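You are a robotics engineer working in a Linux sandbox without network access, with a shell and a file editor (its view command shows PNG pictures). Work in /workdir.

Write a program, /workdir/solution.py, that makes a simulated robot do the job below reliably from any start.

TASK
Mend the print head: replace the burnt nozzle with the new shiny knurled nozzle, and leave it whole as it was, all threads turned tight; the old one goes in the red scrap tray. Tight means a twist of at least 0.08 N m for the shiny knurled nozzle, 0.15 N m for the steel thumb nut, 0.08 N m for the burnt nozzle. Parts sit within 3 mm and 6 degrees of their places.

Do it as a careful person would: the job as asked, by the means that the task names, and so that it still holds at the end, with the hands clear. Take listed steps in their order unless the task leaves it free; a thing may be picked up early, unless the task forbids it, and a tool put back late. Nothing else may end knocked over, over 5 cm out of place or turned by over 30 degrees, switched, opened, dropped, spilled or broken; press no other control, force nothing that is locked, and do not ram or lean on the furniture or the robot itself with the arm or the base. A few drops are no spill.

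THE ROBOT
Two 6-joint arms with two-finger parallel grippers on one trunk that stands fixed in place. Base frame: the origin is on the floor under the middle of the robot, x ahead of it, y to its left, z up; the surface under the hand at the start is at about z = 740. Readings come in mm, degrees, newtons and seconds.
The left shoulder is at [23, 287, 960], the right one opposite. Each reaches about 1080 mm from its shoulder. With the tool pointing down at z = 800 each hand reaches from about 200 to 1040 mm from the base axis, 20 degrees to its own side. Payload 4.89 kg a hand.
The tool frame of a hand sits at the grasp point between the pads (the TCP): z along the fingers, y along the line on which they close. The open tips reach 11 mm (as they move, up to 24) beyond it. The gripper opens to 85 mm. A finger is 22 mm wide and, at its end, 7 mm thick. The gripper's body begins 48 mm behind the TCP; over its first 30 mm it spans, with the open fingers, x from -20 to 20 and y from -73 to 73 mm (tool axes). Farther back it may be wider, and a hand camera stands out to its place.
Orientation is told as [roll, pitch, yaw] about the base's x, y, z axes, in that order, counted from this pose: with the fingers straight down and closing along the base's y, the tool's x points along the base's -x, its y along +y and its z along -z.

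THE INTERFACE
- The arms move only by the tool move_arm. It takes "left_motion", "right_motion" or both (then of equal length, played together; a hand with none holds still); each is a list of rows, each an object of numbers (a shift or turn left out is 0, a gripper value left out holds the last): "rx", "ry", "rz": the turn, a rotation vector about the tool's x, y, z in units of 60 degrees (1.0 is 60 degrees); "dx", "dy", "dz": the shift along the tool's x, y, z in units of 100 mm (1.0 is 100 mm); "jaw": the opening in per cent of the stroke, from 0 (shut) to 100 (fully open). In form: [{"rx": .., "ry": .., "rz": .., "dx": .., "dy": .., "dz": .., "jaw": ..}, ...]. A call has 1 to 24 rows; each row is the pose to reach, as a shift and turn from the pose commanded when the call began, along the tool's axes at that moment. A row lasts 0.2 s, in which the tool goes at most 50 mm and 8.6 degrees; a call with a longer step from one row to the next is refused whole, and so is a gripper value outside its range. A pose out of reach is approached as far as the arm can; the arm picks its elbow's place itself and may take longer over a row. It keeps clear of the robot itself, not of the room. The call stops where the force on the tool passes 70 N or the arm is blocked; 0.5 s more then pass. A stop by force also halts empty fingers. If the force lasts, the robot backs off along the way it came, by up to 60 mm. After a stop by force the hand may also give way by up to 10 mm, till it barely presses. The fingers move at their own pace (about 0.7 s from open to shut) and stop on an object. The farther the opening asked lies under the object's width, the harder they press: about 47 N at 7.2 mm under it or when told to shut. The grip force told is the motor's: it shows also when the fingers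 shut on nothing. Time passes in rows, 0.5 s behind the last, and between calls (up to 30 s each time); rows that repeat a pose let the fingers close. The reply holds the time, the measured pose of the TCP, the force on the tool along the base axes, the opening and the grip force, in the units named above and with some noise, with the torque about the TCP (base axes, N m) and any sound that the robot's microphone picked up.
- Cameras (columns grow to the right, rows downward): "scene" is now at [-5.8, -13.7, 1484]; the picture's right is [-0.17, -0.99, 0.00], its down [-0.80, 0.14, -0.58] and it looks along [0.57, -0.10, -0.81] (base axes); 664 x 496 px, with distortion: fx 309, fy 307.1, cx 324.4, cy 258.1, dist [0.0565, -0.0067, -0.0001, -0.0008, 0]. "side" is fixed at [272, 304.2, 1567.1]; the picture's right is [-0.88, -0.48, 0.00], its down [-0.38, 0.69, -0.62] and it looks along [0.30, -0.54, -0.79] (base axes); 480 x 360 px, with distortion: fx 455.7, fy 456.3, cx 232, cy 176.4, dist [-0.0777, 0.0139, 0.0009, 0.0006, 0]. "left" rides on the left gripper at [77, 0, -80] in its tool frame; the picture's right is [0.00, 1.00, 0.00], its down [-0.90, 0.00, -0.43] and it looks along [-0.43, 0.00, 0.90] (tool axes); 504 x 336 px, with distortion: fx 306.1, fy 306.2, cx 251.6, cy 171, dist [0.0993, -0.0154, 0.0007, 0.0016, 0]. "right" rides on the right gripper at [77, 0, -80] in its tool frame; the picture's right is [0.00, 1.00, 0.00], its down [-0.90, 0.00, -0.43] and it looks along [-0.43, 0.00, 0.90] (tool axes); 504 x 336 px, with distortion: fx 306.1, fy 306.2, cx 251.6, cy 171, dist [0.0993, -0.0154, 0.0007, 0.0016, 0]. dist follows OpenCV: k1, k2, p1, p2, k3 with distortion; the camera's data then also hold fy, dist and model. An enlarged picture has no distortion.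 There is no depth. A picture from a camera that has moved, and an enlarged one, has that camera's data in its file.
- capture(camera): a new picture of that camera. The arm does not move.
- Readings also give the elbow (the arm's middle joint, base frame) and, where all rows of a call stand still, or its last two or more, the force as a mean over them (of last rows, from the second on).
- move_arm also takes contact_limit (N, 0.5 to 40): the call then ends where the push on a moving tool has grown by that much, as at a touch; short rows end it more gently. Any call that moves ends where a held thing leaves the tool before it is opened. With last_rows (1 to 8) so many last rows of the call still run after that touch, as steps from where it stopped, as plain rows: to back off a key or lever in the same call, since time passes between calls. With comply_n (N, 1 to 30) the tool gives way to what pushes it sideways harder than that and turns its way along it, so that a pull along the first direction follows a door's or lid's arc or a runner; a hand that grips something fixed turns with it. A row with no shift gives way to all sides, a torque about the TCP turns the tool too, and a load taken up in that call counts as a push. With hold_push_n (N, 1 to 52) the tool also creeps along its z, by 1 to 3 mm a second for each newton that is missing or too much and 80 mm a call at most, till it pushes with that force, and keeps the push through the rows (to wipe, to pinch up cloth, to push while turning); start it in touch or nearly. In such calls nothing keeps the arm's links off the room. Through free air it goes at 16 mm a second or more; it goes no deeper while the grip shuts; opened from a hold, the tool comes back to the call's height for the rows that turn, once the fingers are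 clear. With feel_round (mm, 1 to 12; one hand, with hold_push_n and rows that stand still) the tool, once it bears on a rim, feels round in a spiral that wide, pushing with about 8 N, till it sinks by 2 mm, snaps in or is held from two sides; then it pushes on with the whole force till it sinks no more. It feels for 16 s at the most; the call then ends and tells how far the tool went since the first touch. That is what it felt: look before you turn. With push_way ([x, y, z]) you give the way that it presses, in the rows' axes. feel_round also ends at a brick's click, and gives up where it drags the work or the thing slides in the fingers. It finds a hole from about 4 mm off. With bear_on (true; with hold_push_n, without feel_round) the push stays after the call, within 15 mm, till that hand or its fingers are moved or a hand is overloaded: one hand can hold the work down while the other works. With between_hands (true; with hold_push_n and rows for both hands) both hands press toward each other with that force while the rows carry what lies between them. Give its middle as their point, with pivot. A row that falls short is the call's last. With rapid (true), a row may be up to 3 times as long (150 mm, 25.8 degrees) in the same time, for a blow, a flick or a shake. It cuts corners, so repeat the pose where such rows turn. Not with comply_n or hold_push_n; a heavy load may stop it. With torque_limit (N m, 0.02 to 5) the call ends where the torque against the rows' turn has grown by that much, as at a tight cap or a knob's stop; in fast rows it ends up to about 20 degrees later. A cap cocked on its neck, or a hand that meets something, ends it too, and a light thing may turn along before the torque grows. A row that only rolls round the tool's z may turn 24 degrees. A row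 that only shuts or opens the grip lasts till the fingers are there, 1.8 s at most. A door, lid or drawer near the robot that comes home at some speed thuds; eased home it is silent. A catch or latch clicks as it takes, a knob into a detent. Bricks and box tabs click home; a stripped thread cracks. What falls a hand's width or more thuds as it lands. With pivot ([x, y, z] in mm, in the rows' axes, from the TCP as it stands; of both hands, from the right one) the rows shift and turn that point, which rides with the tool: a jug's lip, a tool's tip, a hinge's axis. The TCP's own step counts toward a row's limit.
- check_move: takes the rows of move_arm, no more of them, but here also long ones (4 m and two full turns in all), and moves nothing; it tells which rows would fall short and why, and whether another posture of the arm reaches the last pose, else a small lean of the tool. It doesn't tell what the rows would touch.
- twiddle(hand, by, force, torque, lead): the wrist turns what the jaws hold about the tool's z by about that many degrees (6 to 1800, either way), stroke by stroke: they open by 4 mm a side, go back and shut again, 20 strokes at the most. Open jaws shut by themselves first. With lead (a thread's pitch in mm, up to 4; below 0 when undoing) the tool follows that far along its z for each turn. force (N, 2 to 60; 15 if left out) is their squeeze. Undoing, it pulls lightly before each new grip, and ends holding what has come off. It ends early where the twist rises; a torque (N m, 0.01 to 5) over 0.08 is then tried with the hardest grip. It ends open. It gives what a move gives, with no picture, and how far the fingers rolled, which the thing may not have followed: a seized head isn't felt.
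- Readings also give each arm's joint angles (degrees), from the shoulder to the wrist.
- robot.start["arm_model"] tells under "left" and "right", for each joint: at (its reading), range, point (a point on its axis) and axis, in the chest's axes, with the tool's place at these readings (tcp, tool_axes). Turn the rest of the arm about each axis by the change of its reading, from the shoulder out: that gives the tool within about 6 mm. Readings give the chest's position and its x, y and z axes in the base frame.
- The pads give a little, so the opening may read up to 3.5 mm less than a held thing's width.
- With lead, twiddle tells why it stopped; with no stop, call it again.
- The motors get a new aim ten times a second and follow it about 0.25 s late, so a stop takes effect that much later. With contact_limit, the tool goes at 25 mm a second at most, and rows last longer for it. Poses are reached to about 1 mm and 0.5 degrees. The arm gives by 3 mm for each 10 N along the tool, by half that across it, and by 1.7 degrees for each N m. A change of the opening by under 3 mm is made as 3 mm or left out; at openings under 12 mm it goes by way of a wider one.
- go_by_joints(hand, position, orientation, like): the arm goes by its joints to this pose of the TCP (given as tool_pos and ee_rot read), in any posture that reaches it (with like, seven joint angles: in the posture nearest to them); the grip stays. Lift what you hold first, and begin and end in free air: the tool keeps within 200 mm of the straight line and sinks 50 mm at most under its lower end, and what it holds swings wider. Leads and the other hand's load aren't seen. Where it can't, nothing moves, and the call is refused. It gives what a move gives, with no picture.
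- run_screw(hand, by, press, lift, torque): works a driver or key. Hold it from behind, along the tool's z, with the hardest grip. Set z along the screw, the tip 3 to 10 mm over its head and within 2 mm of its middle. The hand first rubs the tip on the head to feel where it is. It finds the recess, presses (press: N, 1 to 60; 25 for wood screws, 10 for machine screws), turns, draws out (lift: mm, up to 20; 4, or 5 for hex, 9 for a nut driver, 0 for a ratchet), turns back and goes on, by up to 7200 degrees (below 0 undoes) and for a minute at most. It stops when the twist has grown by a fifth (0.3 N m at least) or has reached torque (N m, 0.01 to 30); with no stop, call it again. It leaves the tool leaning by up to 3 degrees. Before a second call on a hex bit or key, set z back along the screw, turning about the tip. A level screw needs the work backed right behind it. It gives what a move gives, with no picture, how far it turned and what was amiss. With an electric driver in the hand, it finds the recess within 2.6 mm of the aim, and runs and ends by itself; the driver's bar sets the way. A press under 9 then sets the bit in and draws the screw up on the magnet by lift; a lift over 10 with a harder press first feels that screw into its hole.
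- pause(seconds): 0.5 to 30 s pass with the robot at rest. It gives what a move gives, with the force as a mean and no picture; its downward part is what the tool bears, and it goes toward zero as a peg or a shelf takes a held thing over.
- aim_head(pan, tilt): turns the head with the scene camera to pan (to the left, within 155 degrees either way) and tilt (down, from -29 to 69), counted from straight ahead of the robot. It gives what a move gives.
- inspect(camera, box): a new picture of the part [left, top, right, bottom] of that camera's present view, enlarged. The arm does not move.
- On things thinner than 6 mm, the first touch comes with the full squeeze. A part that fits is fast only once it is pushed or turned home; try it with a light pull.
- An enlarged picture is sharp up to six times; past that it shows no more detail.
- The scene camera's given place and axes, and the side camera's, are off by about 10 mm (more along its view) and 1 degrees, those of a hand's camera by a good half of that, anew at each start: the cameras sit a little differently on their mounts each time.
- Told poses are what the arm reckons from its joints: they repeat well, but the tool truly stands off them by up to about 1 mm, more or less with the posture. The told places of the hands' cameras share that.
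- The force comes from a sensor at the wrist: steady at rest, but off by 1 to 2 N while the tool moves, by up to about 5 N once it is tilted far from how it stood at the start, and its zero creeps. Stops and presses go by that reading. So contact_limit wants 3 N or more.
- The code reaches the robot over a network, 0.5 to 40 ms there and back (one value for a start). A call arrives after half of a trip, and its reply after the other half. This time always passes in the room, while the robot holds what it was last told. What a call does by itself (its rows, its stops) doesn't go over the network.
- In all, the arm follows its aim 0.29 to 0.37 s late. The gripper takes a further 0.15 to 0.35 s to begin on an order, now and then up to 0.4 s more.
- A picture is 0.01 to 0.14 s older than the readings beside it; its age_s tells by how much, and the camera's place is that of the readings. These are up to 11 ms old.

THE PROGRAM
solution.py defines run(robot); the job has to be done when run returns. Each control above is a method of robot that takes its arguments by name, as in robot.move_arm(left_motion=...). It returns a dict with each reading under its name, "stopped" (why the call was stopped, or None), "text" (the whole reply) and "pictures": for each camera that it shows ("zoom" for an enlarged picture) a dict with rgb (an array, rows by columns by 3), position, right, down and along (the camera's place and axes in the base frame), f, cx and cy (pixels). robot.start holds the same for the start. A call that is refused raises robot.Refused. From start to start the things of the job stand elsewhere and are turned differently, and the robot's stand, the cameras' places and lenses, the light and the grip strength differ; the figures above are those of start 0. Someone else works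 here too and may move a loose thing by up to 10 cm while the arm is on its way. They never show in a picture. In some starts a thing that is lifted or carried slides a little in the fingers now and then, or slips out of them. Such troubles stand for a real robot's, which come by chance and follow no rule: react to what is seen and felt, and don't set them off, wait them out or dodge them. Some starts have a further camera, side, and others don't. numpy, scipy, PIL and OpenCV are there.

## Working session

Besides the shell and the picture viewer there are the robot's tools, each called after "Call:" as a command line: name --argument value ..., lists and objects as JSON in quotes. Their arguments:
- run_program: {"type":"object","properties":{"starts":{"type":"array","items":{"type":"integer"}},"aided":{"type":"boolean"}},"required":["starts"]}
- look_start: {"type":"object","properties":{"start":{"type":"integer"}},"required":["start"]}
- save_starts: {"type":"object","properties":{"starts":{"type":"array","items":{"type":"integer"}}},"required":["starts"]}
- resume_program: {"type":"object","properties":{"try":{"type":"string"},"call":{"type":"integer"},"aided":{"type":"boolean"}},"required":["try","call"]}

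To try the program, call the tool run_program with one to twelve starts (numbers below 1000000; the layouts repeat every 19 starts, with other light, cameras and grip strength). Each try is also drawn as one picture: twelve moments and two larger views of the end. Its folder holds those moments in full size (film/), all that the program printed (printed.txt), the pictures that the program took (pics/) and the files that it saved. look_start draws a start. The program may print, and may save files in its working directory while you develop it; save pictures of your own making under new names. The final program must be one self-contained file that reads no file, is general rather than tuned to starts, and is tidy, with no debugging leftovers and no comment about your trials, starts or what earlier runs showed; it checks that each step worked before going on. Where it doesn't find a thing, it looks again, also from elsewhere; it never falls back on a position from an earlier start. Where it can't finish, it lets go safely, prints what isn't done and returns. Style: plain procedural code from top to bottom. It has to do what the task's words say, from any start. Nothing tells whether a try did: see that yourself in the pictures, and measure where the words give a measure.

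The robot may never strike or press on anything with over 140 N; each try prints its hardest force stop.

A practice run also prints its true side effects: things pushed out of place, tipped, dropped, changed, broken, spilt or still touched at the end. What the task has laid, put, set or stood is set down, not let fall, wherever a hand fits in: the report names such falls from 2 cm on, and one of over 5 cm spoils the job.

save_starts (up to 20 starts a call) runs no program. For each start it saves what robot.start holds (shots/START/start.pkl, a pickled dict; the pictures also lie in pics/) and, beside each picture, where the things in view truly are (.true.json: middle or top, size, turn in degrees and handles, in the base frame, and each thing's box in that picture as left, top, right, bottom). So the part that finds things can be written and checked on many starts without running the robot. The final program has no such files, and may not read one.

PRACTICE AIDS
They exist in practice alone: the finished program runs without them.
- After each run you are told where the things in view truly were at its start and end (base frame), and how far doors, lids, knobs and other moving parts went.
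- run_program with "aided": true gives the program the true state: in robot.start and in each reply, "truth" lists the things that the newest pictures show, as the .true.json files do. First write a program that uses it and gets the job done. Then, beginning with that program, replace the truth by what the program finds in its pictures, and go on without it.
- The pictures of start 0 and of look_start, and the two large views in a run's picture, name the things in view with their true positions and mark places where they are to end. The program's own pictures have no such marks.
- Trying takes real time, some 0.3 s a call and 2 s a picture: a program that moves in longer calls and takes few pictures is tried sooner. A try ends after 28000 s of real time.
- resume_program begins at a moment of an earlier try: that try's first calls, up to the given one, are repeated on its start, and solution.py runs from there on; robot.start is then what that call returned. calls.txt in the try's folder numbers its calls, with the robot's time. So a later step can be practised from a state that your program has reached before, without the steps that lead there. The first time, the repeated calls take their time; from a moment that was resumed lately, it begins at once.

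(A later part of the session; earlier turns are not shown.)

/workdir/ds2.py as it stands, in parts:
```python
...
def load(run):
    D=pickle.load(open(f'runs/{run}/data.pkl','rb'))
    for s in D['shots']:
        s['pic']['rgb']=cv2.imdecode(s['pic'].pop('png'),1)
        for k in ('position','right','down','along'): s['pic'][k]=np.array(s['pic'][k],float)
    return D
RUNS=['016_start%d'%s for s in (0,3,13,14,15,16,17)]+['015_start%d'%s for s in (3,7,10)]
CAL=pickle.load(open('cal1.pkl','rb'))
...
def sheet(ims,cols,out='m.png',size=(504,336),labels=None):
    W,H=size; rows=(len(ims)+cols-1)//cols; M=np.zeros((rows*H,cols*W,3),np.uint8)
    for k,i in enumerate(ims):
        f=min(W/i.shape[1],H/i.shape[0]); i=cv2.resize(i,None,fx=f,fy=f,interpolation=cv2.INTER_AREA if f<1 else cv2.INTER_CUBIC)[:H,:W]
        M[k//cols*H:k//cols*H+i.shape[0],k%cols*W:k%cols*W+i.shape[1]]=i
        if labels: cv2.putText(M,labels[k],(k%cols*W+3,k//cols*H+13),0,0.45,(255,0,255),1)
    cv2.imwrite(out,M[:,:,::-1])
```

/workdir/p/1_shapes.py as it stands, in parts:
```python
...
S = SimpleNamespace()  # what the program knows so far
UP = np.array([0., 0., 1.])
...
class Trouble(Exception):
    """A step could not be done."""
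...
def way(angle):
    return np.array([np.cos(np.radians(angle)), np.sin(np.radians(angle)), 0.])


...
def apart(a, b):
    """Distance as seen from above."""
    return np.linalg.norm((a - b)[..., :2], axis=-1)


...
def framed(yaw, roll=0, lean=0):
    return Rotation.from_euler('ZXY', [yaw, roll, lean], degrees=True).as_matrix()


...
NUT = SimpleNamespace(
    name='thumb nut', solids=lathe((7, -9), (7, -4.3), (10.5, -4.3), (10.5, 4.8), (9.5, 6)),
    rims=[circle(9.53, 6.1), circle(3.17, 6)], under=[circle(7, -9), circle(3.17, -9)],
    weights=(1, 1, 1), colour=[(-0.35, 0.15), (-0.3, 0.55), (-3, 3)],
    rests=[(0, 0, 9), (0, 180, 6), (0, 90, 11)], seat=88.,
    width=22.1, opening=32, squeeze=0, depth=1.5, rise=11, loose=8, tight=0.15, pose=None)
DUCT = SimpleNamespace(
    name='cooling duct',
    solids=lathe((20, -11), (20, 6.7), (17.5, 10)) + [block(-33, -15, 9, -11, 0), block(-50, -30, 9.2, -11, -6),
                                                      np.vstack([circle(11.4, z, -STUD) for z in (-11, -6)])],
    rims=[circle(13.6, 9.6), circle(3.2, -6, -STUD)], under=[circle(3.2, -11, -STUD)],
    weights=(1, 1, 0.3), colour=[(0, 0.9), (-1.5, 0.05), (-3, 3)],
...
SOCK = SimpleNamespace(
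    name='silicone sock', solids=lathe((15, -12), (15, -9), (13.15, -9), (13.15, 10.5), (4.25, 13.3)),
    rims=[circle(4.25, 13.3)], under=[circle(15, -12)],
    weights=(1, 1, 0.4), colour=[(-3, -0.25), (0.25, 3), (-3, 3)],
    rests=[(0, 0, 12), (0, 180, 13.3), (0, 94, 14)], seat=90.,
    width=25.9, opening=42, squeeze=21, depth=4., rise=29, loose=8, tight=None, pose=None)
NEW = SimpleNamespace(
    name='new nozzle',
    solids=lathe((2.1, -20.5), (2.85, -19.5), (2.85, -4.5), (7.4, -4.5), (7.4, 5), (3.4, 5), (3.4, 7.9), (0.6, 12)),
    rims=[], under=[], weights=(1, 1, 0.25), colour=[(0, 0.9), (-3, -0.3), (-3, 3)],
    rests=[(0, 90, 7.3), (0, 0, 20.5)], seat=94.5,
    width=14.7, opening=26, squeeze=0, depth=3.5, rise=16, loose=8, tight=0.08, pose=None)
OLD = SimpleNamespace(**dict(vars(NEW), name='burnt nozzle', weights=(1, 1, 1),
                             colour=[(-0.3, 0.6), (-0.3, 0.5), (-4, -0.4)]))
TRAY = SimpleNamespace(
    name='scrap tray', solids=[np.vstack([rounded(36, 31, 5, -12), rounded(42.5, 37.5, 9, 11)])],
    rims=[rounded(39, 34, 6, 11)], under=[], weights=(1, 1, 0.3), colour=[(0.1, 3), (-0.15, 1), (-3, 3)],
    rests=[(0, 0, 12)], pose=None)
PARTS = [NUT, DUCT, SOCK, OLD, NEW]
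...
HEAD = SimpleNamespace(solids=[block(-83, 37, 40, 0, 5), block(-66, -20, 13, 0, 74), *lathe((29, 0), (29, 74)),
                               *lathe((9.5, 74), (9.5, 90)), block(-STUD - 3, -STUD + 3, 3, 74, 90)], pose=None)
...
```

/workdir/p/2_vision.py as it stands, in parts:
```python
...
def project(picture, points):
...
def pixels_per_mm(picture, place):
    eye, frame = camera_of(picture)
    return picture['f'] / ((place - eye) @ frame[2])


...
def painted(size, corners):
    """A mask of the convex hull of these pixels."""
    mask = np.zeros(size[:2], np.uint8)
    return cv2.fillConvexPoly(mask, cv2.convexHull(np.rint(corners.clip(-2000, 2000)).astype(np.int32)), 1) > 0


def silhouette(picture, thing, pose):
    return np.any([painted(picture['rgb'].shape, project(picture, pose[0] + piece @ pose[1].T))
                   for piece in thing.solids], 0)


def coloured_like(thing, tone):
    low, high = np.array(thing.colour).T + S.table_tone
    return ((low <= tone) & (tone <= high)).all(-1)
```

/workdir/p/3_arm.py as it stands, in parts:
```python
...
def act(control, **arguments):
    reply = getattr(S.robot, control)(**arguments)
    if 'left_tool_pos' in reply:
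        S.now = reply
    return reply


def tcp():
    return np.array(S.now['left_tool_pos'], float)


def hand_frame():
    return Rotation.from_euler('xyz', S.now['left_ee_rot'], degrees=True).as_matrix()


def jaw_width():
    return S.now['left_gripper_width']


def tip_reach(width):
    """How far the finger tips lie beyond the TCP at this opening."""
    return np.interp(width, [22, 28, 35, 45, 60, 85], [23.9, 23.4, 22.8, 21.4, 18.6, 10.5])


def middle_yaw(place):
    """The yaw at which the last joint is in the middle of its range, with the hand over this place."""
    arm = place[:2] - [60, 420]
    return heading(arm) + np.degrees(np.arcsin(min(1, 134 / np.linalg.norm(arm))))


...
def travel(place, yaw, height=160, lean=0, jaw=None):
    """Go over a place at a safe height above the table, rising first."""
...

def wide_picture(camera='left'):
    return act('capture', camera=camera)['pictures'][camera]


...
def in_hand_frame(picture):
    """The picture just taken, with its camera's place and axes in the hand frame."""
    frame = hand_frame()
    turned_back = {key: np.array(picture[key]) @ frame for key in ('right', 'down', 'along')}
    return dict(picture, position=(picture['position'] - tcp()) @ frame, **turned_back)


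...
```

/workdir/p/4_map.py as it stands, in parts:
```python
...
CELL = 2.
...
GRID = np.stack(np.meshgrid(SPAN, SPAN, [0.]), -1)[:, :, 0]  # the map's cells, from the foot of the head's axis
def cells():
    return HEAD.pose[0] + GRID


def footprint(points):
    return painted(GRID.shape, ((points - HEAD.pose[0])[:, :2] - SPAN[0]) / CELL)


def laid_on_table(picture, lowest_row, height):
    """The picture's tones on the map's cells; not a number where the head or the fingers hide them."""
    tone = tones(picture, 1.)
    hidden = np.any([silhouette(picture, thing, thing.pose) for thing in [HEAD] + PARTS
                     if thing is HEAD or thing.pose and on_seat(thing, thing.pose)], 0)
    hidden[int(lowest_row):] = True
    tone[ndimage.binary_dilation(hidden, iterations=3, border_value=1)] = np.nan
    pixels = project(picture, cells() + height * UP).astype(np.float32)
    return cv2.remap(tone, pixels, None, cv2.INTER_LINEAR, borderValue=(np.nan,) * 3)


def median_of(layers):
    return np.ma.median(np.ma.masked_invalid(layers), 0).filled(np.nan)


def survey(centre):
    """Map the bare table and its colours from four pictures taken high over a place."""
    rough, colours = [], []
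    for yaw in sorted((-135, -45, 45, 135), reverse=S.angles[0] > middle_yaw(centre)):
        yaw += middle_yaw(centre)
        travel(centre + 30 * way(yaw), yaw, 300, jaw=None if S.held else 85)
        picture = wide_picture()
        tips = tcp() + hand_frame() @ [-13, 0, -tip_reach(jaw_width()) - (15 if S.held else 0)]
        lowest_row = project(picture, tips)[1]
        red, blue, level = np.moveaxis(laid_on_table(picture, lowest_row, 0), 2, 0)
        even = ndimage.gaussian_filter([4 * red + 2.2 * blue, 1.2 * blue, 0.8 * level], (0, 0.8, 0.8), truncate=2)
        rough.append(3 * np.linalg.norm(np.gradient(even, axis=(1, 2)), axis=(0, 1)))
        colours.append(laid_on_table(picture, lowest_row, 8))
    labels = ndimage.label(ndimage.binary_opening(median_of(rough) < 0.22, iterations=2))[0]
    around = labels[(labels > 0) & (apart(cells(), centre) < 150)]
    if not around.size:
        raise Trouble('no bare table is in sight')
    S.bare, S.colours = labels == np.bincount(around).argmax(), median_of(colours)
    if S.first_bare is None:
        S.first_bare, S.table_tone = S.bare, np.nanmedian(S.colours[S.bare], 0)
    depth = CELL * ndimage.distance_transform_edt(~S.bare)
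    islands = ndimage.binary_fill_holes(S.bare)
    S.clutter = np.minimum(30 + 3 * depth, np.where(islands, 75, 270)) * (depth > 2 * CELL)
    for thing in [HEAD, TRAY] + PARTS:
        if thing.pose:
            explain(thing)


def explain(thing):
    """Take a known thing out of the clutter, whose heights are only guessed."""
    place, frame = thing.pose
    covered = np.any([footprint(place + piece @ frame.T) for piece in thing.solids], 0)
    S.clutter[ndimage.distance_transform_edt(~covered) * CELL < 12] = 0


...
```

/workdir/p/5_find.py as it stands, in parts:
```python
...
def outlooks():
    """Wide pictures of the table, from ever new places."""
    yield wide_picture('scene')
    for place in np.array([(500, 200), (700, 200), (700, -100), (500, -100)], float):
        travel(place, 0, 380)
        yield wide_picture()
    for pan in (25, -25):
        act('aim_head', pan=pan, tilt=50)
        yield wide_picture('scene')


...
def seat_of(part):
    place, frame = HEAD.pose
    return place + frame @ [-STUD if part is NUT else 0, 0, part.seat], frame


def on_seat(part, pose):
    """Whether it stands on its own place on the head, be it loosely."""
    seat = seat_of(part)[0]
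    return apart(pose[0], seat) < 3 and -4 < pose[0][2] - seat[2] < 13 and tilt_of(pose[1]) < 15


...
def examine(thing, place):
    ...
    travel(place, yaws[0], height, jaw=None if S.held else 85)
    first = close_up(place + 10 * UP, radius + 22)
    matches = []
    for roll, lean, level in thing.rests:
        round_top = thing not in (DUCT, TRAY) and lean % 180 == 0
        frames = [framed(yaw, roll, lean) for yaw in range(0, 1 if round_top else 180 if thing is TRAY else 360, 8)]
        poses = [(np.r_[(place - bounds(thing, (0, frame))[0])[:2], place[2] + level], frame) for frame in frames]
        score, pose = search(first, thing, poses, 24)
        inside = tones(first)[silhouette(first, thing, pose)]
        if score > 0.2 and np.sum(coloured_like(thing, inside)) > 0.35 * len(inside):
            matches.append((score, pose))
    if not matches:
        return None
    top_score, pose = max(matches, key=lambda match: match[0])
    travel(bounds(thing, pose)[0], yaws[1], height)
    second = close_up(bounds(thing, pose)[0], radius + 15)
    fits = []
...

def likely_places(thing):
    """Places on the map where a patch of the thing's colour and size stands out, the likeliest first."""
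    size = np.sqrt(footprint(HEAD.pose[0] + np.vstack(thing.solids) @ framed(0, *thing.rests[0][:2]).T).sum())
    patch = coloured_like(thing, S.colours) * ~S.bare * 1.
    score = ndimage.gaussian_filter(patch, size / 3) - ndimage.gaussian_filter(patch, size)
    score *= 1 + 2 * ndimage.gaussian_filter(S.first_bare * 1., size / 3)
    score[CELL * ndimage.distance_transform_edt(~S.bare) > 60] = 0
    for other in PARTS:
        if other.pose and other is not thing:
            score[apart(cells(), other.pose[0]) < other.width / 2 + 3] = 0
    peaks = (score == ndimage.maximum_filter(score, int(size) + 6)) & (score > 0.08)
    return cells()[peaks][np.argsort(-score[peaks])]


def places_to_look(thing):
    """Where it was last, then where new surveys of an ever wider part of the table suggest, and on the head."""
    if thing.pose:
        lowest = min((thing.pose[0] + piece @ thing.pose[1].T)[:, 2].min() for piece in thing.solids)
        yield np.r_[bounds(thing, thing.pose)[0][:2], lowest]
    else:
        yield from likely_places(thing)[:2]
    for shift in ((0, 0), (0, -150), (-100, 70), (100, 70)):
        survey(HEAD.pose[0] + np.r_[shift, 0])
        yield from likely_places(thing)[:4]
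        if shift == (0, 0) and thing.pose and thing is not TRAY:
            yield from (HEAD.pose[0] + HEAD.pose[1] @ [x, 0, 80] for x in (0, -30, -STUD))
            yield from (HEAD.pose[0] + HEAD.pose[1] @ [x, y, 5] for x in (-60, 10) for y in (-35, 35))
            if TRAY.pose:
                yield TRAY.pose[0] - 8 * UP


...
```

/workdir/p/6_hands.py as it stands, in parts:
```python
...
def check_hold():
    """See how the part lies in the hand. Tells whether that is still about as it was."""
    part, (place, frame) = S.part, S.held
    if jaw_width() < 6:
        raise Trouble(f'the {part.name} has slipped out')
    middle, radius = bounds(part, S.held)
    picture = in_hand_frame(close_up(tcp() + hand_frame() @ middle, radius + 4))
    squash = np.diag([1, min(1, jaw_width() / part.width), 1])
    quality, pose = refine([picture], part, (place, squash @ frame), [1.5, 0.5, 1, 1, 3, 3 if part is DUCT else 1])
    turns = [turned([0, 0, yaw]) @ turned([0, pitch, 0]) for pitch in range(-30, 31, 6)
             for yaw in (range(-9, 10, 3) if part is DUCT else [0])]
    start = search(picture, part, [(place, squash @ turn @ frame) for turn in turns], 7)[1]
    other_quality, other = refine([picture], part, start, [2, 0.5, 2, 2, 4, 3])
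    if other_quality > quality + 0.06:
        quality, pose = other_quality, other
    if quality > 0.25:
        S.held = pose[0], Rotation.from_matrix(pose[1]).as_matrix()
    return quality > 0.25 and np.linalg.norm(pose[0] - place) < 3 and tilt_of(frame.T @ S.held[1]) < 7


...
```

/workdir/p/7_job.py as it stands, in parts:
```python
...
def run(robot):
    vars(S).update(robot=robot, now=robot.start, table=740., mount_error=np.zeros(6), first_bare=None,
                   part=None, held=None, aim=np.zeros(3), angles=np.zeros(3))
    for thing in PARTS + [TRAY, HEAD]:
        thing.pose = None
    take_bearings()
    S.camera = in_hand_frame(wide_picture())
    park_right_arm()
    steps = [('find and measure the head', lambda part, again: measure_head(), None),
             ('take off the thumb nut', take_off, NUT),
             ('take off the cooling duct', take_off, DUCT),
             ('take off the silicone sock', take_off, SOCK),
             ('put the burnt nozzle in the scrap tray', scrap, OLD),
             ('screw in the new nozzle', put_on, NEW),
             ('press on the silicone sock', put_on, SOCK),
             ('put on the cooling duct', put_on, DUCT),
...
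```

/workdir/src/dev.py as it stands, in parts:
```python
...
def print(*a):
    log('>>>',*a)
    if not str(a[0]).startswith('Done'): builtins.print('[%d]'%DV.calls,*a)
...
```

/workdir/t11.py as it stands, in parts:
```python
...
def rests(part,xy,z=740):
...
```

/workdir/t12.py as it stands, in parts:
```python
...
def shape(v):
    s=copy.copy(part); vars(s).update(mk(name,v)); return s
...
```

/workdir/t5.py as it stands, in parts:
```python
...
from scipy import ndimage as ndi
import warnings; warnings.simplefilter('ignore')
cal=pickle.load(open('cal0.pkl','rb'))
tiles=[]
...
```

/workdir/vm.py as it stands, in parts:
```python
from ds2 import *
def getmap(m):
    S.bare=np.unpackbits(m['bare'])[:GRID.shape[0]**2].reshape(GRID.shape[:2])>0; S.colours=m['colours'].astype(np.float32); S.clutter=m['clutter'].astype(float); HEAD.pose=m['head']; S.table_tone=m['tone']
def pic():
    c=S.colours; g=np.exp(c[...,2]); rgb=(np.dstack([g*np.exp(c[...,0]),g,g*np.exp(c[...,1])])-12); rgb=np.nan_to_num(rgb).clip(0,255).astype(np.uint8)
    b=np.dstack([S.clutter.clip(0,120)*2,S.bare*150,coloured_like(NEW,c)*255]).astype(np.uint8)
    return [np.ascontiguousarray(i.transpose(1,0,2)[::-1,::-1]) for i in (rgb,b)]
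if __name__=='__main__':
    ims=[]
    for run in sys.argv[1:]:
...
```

View /workdir/m.png

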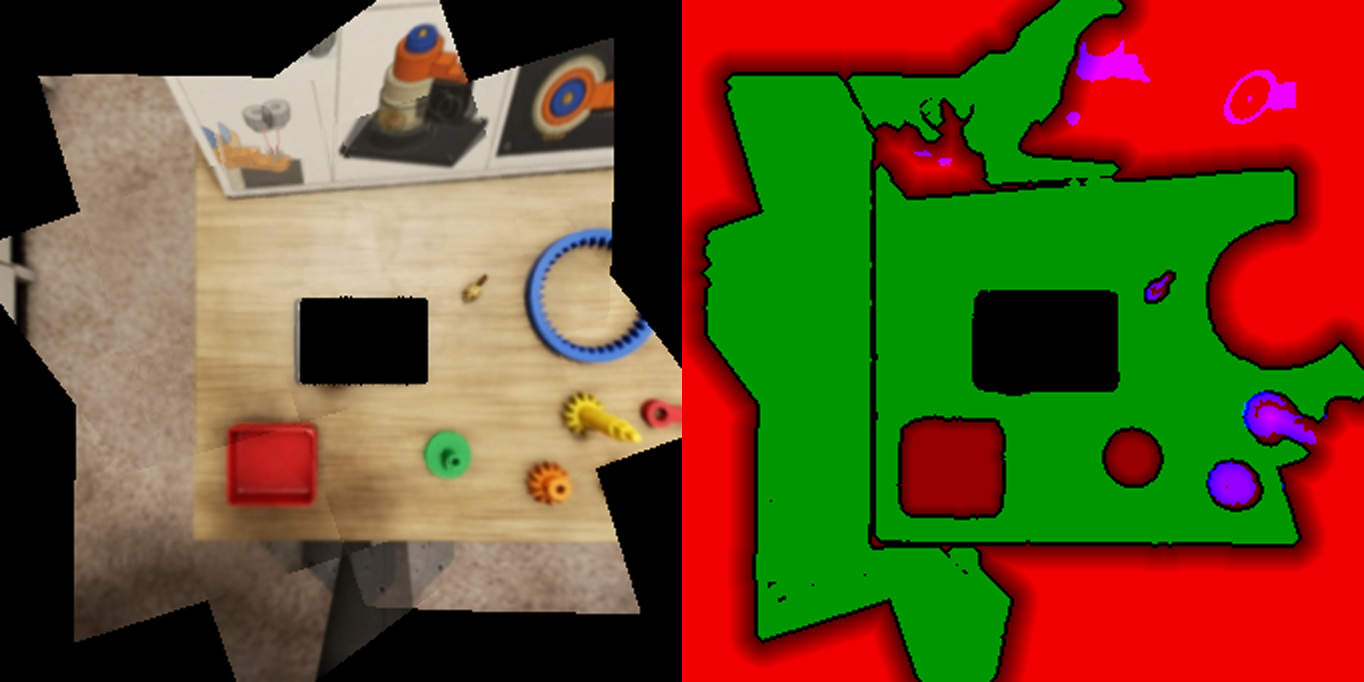

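```bash
cd /workdir; python3 - <<'E'
s=open('p/3_arm.py').read()
i=s.index('def wide_picture')
s=s[:i]+'''def from_hand(picture):
    """A picture of the hand's camera, placed by the tool's told pose, so that eye and fingers agree."""
    placed = {key: hand_frame() @ vector for key, vector in S.mount.items()}
    return {**picture, **placed, 'position': tcp() + placed['position']}


def wide_picture():
    return from_hand(act('capture', camera='left')['pictures']['left'])


def close_up(place, half):
    """An enlarged picture that reaches half mm each way from this place."""
    camera = from_hand(S.camera)
    size = np.array(camera['rgb'].shape[1::-1])
    reach = np.minimum(max(28, half * pixels_per_mm(camera, place)) * np.array([1.5, 1]), size / 2)
    middle = np.clip(project(camera, place), reach, size - reach)
    box = np.r_[middle - reach, middle + reach].astype(int).tolist()
    return from_hand(act('inspect', camera='left', box=box)['pictures']['zoom'])


'''
open('p/3_arm.py','w').write(s)
s=open('p/6_hands.py').read()
s=s.replace("in_hand_frame(close_up(tcp() + hand_frame() @ middle, radius + 4))","{**close_up(tcp() + hand_frame() @ middle, radius + 4), **S.mount}")
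open('p/6_hands.py','w').write(s)
s=open('p/7_job.py').read()
s=s.replace("    S.camera = in_hand_frame(wide_picture())\n","""    S.camera = act('capture', camera='left')['pictures']['left']
    S.mount = {key: np.array(S.camera[key]) @ hand_frame() for key in ('right', 'down', 'along')}
    S.mount['position'] = (S.camera['position'] - tcp()) @ hand_frame()
""")
open('p/7_job.py','w').write(s)
s=open('p/5_find.py').read()
s=s.replace("yield wide_picture('scene')","yield act('capture', camera='scene')['pictures']['scene']")
i=s.index('def likely_places'); j=s.index('def places_to_look')
s=s[:i]+'''def likely_places(thing):
    """Places on the map where a lone patch of the thing's colour and size stands out, the likeliest first."""
    size = np.sqrt(footprint(HEAD.pose[0] + np.vstack(thing.solids) @ framed(0, *thing.rests[0][:2]).T).sum())
    patch = coloured_like(thing, S.colours) * ~S.bare * 1.
    around = ndimage.gaussian_filter(patch + (S.clutter > 0), size)
    score = ndimage.gaussian_filter(patch, size / 3) * (1 - around).clip(0.02) ** 2
    score *= 1 + 3 * ndimage.gaussian_filter(S.first_bare * 1., size / 3)
    score[(S.clutter > 180) | (apart(GRID, 0 * UP) < 30)] = 0
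    for place in [other.pose[0] for other in PARTS if other.pose and other is not thing] + S.wrong_places:
        score[apart(cells(), place) < 14] = 0
    peaks = (score == ndimage.maximum_filter(score, int(size) + 10)) & (score > 0.2 * score.max())
    return cells()[peaks][np.argsort(-score[peaks])]


'''+s[j:]
open('p/5_find.py','w').write(s)
s=open('p/4_map.py').read()
i=s.index('def survey'); j=s.index('def explain')
s=s[:i]+'''def map_table(views):
    """Find the bare table, the colours on it, and how high the unknown things on it may be."""
    rough = []
    for picture, lowest_row in views:
        red, blue, level = np.moveaxis(laid_on_table(picture, lowest_row, 0), 2, 0)
        even = ndimage.gaussian_filter([4 * red + 2.2 * blue, 1.2 * blue, 0.8 * level], (0, 0.8, 0.8), truncate=2)
        rough.append(3 * np.linalg.norm(np.gradient(even, axis=(1, 2)), axis=(0, 1)))
    smooth = median_of(rough) < 0.21
    labels = ndimage.label(CELL * ndimage.distance_transform_edt(smooth) > 14)[0]
    core = np.isin(labels, labels[apart(GRID, 0 * UP) < 100]) & (labels > 0)
    if not core.any():
        raise Trouble('no bare table is in sight')
    S.bare = ndimage.binary_dilation(core, iterations=14, mask=smooth)
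    S.colours = median_of([laid_on_table(*view, 8) for view in views])
    if S.first_bare is None:
        S.first_bare, S.table_tone = S.bare, np.nanmedian(S.colours[S.bare], 0)
    depth = CELL * ndimage.distance_transform_edt(~S.bare)
    islands = ndimage.binary_fill_holes(S.bare)
    S.clutter = np.minimum(18 + 3 * depth, np.where(islands, 75, 270)) * (depth > CELL)
    for thing in [HEAD, TRAY] + PARTS:
        if thing.pose:
            explain(thing)


def survey(centre):
    """Map the table from four pictures taken high over a place."""
    views = []
    for yaw in sorted((-135, -45, 45, 135), reverse=bool(S.angles[0] > middle_yaw(centre))):
        yaw += middle_yaw(centre)
        travel(centre + 30 * way(yaw), yaw, 300, jaw=None if S.held else 85)
        picture = wide_picture()
        tips = tcp() + hand_frame() @ [-13, 0, -tip_reach(jaw_width()) - (15 if S.held else 0)]
        views.append((picture, project(picture, tips)[1]))
    map_table(views)


'''+s[j:]
open('p/4_map.py','w').write(s)
E
cat > t17.py <<'E'
from vm import *
ims=[];L=[]
for run in RUNS+['019_start14','016_start18']:
    D=load(run); T=D['truth0'] if isinstance(D['truth0'],dict) else {t['name']:t for t in D['truth0']}
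    for s in D['shots']: T={**s['truth'],**T}
    h=np.array(T['silicone sock']['centre']); h[2]=740
    S.mount_error=CAL[run][:6] if run in CAL and run!='016_start18' else np.zeros(6); HEAD.pose=(h,framed(90)); S.first_bare=None; S.wrong_places=[]
    for p in (NUT,DUCT,SOCK,OLD): p.pose=seat_of(p)
    views=[(s['pic'],222) for s in D['shots'] if s['tag'] in('high','measure_head survey')][:4]
    map_table(views); out=[]
    for th,n in ((NEW,'shiny knurled nozzle'),(TRAY,'scrap tray')):
        pl=likely_places(th); d=apart(pl,np.array(T[n]['centre'])); out.append(d[:5].round())
    print(run,out,S.table_tone); ims.append(pic()[1]); L.append(run)
sheet(ims,4,size=(400,400),labels=L)
E
python3 t17.py
```

```text
016_start0 [array([195., 220., 222.]), array([52., 39.])] [ 0.14 -0.31  5.21]
016_start3 [array([  5., 112., 116.]), array([ 46.,  44., 222.])] [ 0.07 -0.25  5.51]
016_start13 [array([  5., 192., 153.]), array([55.])] [ 0.12 -0.3   5.33]
016_start14 [array([ 13., 145., 202.]), array([56.])] [ 0.13 -0.29  5.22]
016_start15 [array([  5., 292., 265.]), array([49.])] [ 0.12 -0.31  5.34]
016_start16 [array([  7., 119.,  99.]), array([53.])] [ 0.1  -0.19  5.32]
016_start17 [array([  8., 160., 200.]), array([ 41.,  42., 166.])] [ 0.02 -0.08  5.34]
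015_start3 [array([  5., 117., 111.]), array([ 46.,  44., 222.])] [ 0.07 -0.25  5.51]
015_start7 [array([  8., 146., 200.]), array([ 42.,  45., 156.])] [ 0.11 -0.23  5.43]
015_start10 [array([  6., 310., 289.]), array([51.])] [ 0.12 -0.31  5.42]
019_start14 [array([149., 197.,   9.]), array([58.])] [ 0.12 -0.28  5.24]
016_start18 [array([307., 342.,   6.]), array([61.])] [ 0.11 -0.19  5.34]
```

View /workdir/m.png

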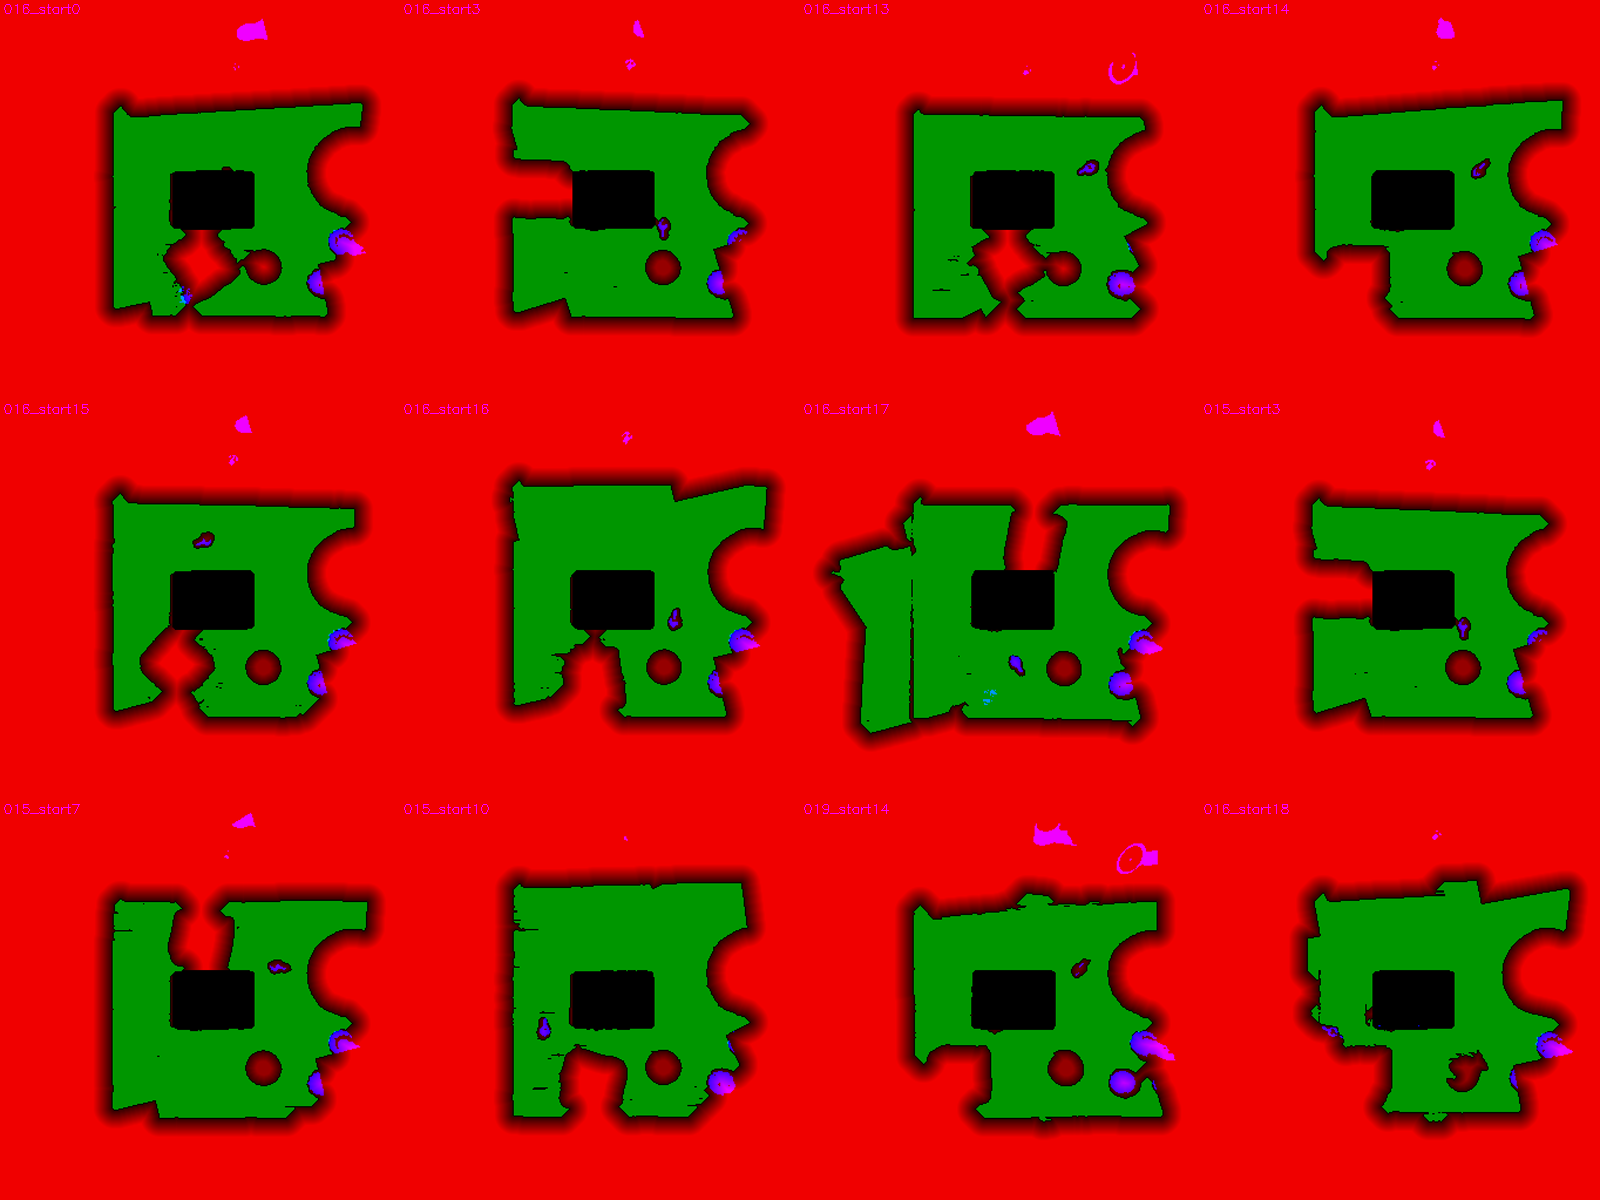

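```bash
cd /workdir; python3 - <<'E'
s=open('p/5_find.py').read()
i=s.index('def likely_places'); j=s.index('def places_to_look')
s=s[:i]+'''def likely_places(thing):
    """Places on the map where a lone patch of the thing's colour and size stands out, the likeliest first."""
    size = np.sqrt(footprint(HEAD.pose[0] + np.vstack(thing.solids) @ framed(0, *thing.rests[0][:2]).T).sum())
    seen = np.isfinite(S.colours[..., 0]).sum(0).clip(1)
    patch = ndimage.gaussian_filter(coloured_like(thing, S.colours).sum(0) / seen * ~S.bare, size / 3)
    found = []
    for cell in np.argwhere((patch == ndimage.maximum_filter(patch, int(size) + 4)) & (patch > 0.05)):
        place = cells()[tuple(cell)]
        distance = apart(cells(), place) / (CELL * size)
        lone = np.mean(S.clutter[(distance > 1) & (distance < 1.5)] == 0)
        new = S.first_bare[distance < 0.5].mean()
        taken = [other.pose[0] for other in PARTS if other.pose and other is not thing] + S.wrong_places
        if lone > 0.1 and all(apart(place, other) > 14 for other in taken):
            found.append((patch[tuple(cell)] * lone ** 2 * (1 + 3 * new), place))
    return [place for _, place in sorted(found, key=lambda each: -each[0])]


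'''+s[j:]
open('p/5_find.py','w').write(s)
s=open('p/4_map.py').read()
s=s.replace('''    hidden = np.any([silhouette(picture, thing, thing.pose) for thing in [HEAD] + PARTS
                     if thing is HEAD or thing.pose and on_seat(thing, thing.pose)], 0)
''','''    hidden = silhouette(picture, HEAD.solids[1:], HEAD.pose)
    for part in PARTS:
        if part.pose and on_seat(part, part.pose):
            hidden |= silhouette(picture, part.solids, part.pose)
''')
s=s.replace("S.colours = median_of([laid_on_table(*view, 8) for view in views])","S.colours = np.array([laid_on_table(*view, 8) for view in views])")
s=s.replace("np.nanmedian(S.colours[S.bare], 0)","np.nanmedian(S.colours[:, S.bare], (0, 1))")
s=s.replace('''    smooth = median_of(rough) < 0.21
    labels = ndimage.label(CELL * ndimage.distance_transform_edt(smooth) > 14)[0]
''','''    rough = np.ma.masked_invalid(rough)
    smooth = np.ma.median(rough, 0).filled(1) < 0.21
    labels = ndimage.label(CELL * ndimage.distance_transform_edt(smooth & (rough.max(0).filled(1) < 0.27)) > 12)[0]
''')
i=s.index('def median_of'); j=s.index('def map_table'); s=s[:i]+s[j:]
open('p/4_map.py','w').write(s)
s=open('p/2_vision.py').read()
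s=s.replace('''def silhouette(picture, thing, pose):
    return np.any([painted(picture['rgb'].shape, project(picture, pose[0] + piece @ pose[1].T))
                   for piece in thing.solids], 0)''','''def silhouette(picture, solids, pose):
    return np.any([painted(picture['rgb'].shape, project(picture, pose[0] + piece @ pose[1].T)) for piece in solids], 0)''')
open('p/2_vision.py','w').write(s)
s=open('p/5_find.py').read()
s=s.replace("silhouette(first, thing, pose)","silhouette(first, thing.solids, pose)")
open('p/5_find.py','w').write(s)
s=open('vm.py').read()
s=s.replace("c=S.colours;","c=np.nanmedian(S.colours,0);").replace("coloured_like(NEW,c)*255","coloured_like(NEW,S.colours).mean(0)*255").replace("def getmap","warnings.simplefilter('ignore')\ndef getmap")
open('vm.py','w').write(s)
s=open('t17.py').read()
s=s.replace("pl=likely_places(th);","pl=np.array(likely_places(th)).reshape(-1,3);")
open('t17.py','w').write(s)
E
python3 t17.py
```

```text
016_start0 [array([230., 213.,   1., 226.]), array([  1., 150., 204., 209., 301.])] [ 0.13 -0.28  5.22]
016_start3 [array([  2., 129., 120.]), array([  5., 276., 209.])] [ 0.07 -0.23  5.51]
016_start13 [array([  3., 207., 155.]), array([  3., 158., 202., 304., 361.])] [ 0.11 -0.28  5.34]
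016_start14 [array([  8., 209., 163.]), array([  7., 303.])] [ 0.12 -0.28  5.23]
016_start15 [array([  1., 305., 285.]), array([  3., 138., 161.])] [ 0.11 -0.29  5.36]
016_start16 [array([  4., 129., 118.]), array([  5., 185., 112., 207.])] [ 0.09 -0.18  5.33]
016_start17 [array([  2., 179., 220.]), array([15.])] [ 0.02 -0.08  5.36]
015_start3 [array([  4., 129., 120.]), array([  5., 276., 207.])] [ 0.07 -0.23  5.51]
015_start7 [array([  4., 210., 175.]), array([  4., 359.])] [ 0.11 -0.23  5.43]
015_start10 [array([  3., 316., 318.]), array([  7., 161., 148., 357.])] [ 0.12 -0.3   5.43]
019_start14 [array([208., 174.,   7., 238.]), array([  6., 409., 300., 464.])] [ 0.12 -0.28  5.24]
016_start18 [array([315.,   4., 367.,  63.]), array([  7., 259., 410., 334.])] [ 0.11 -0.19  5.34]
```

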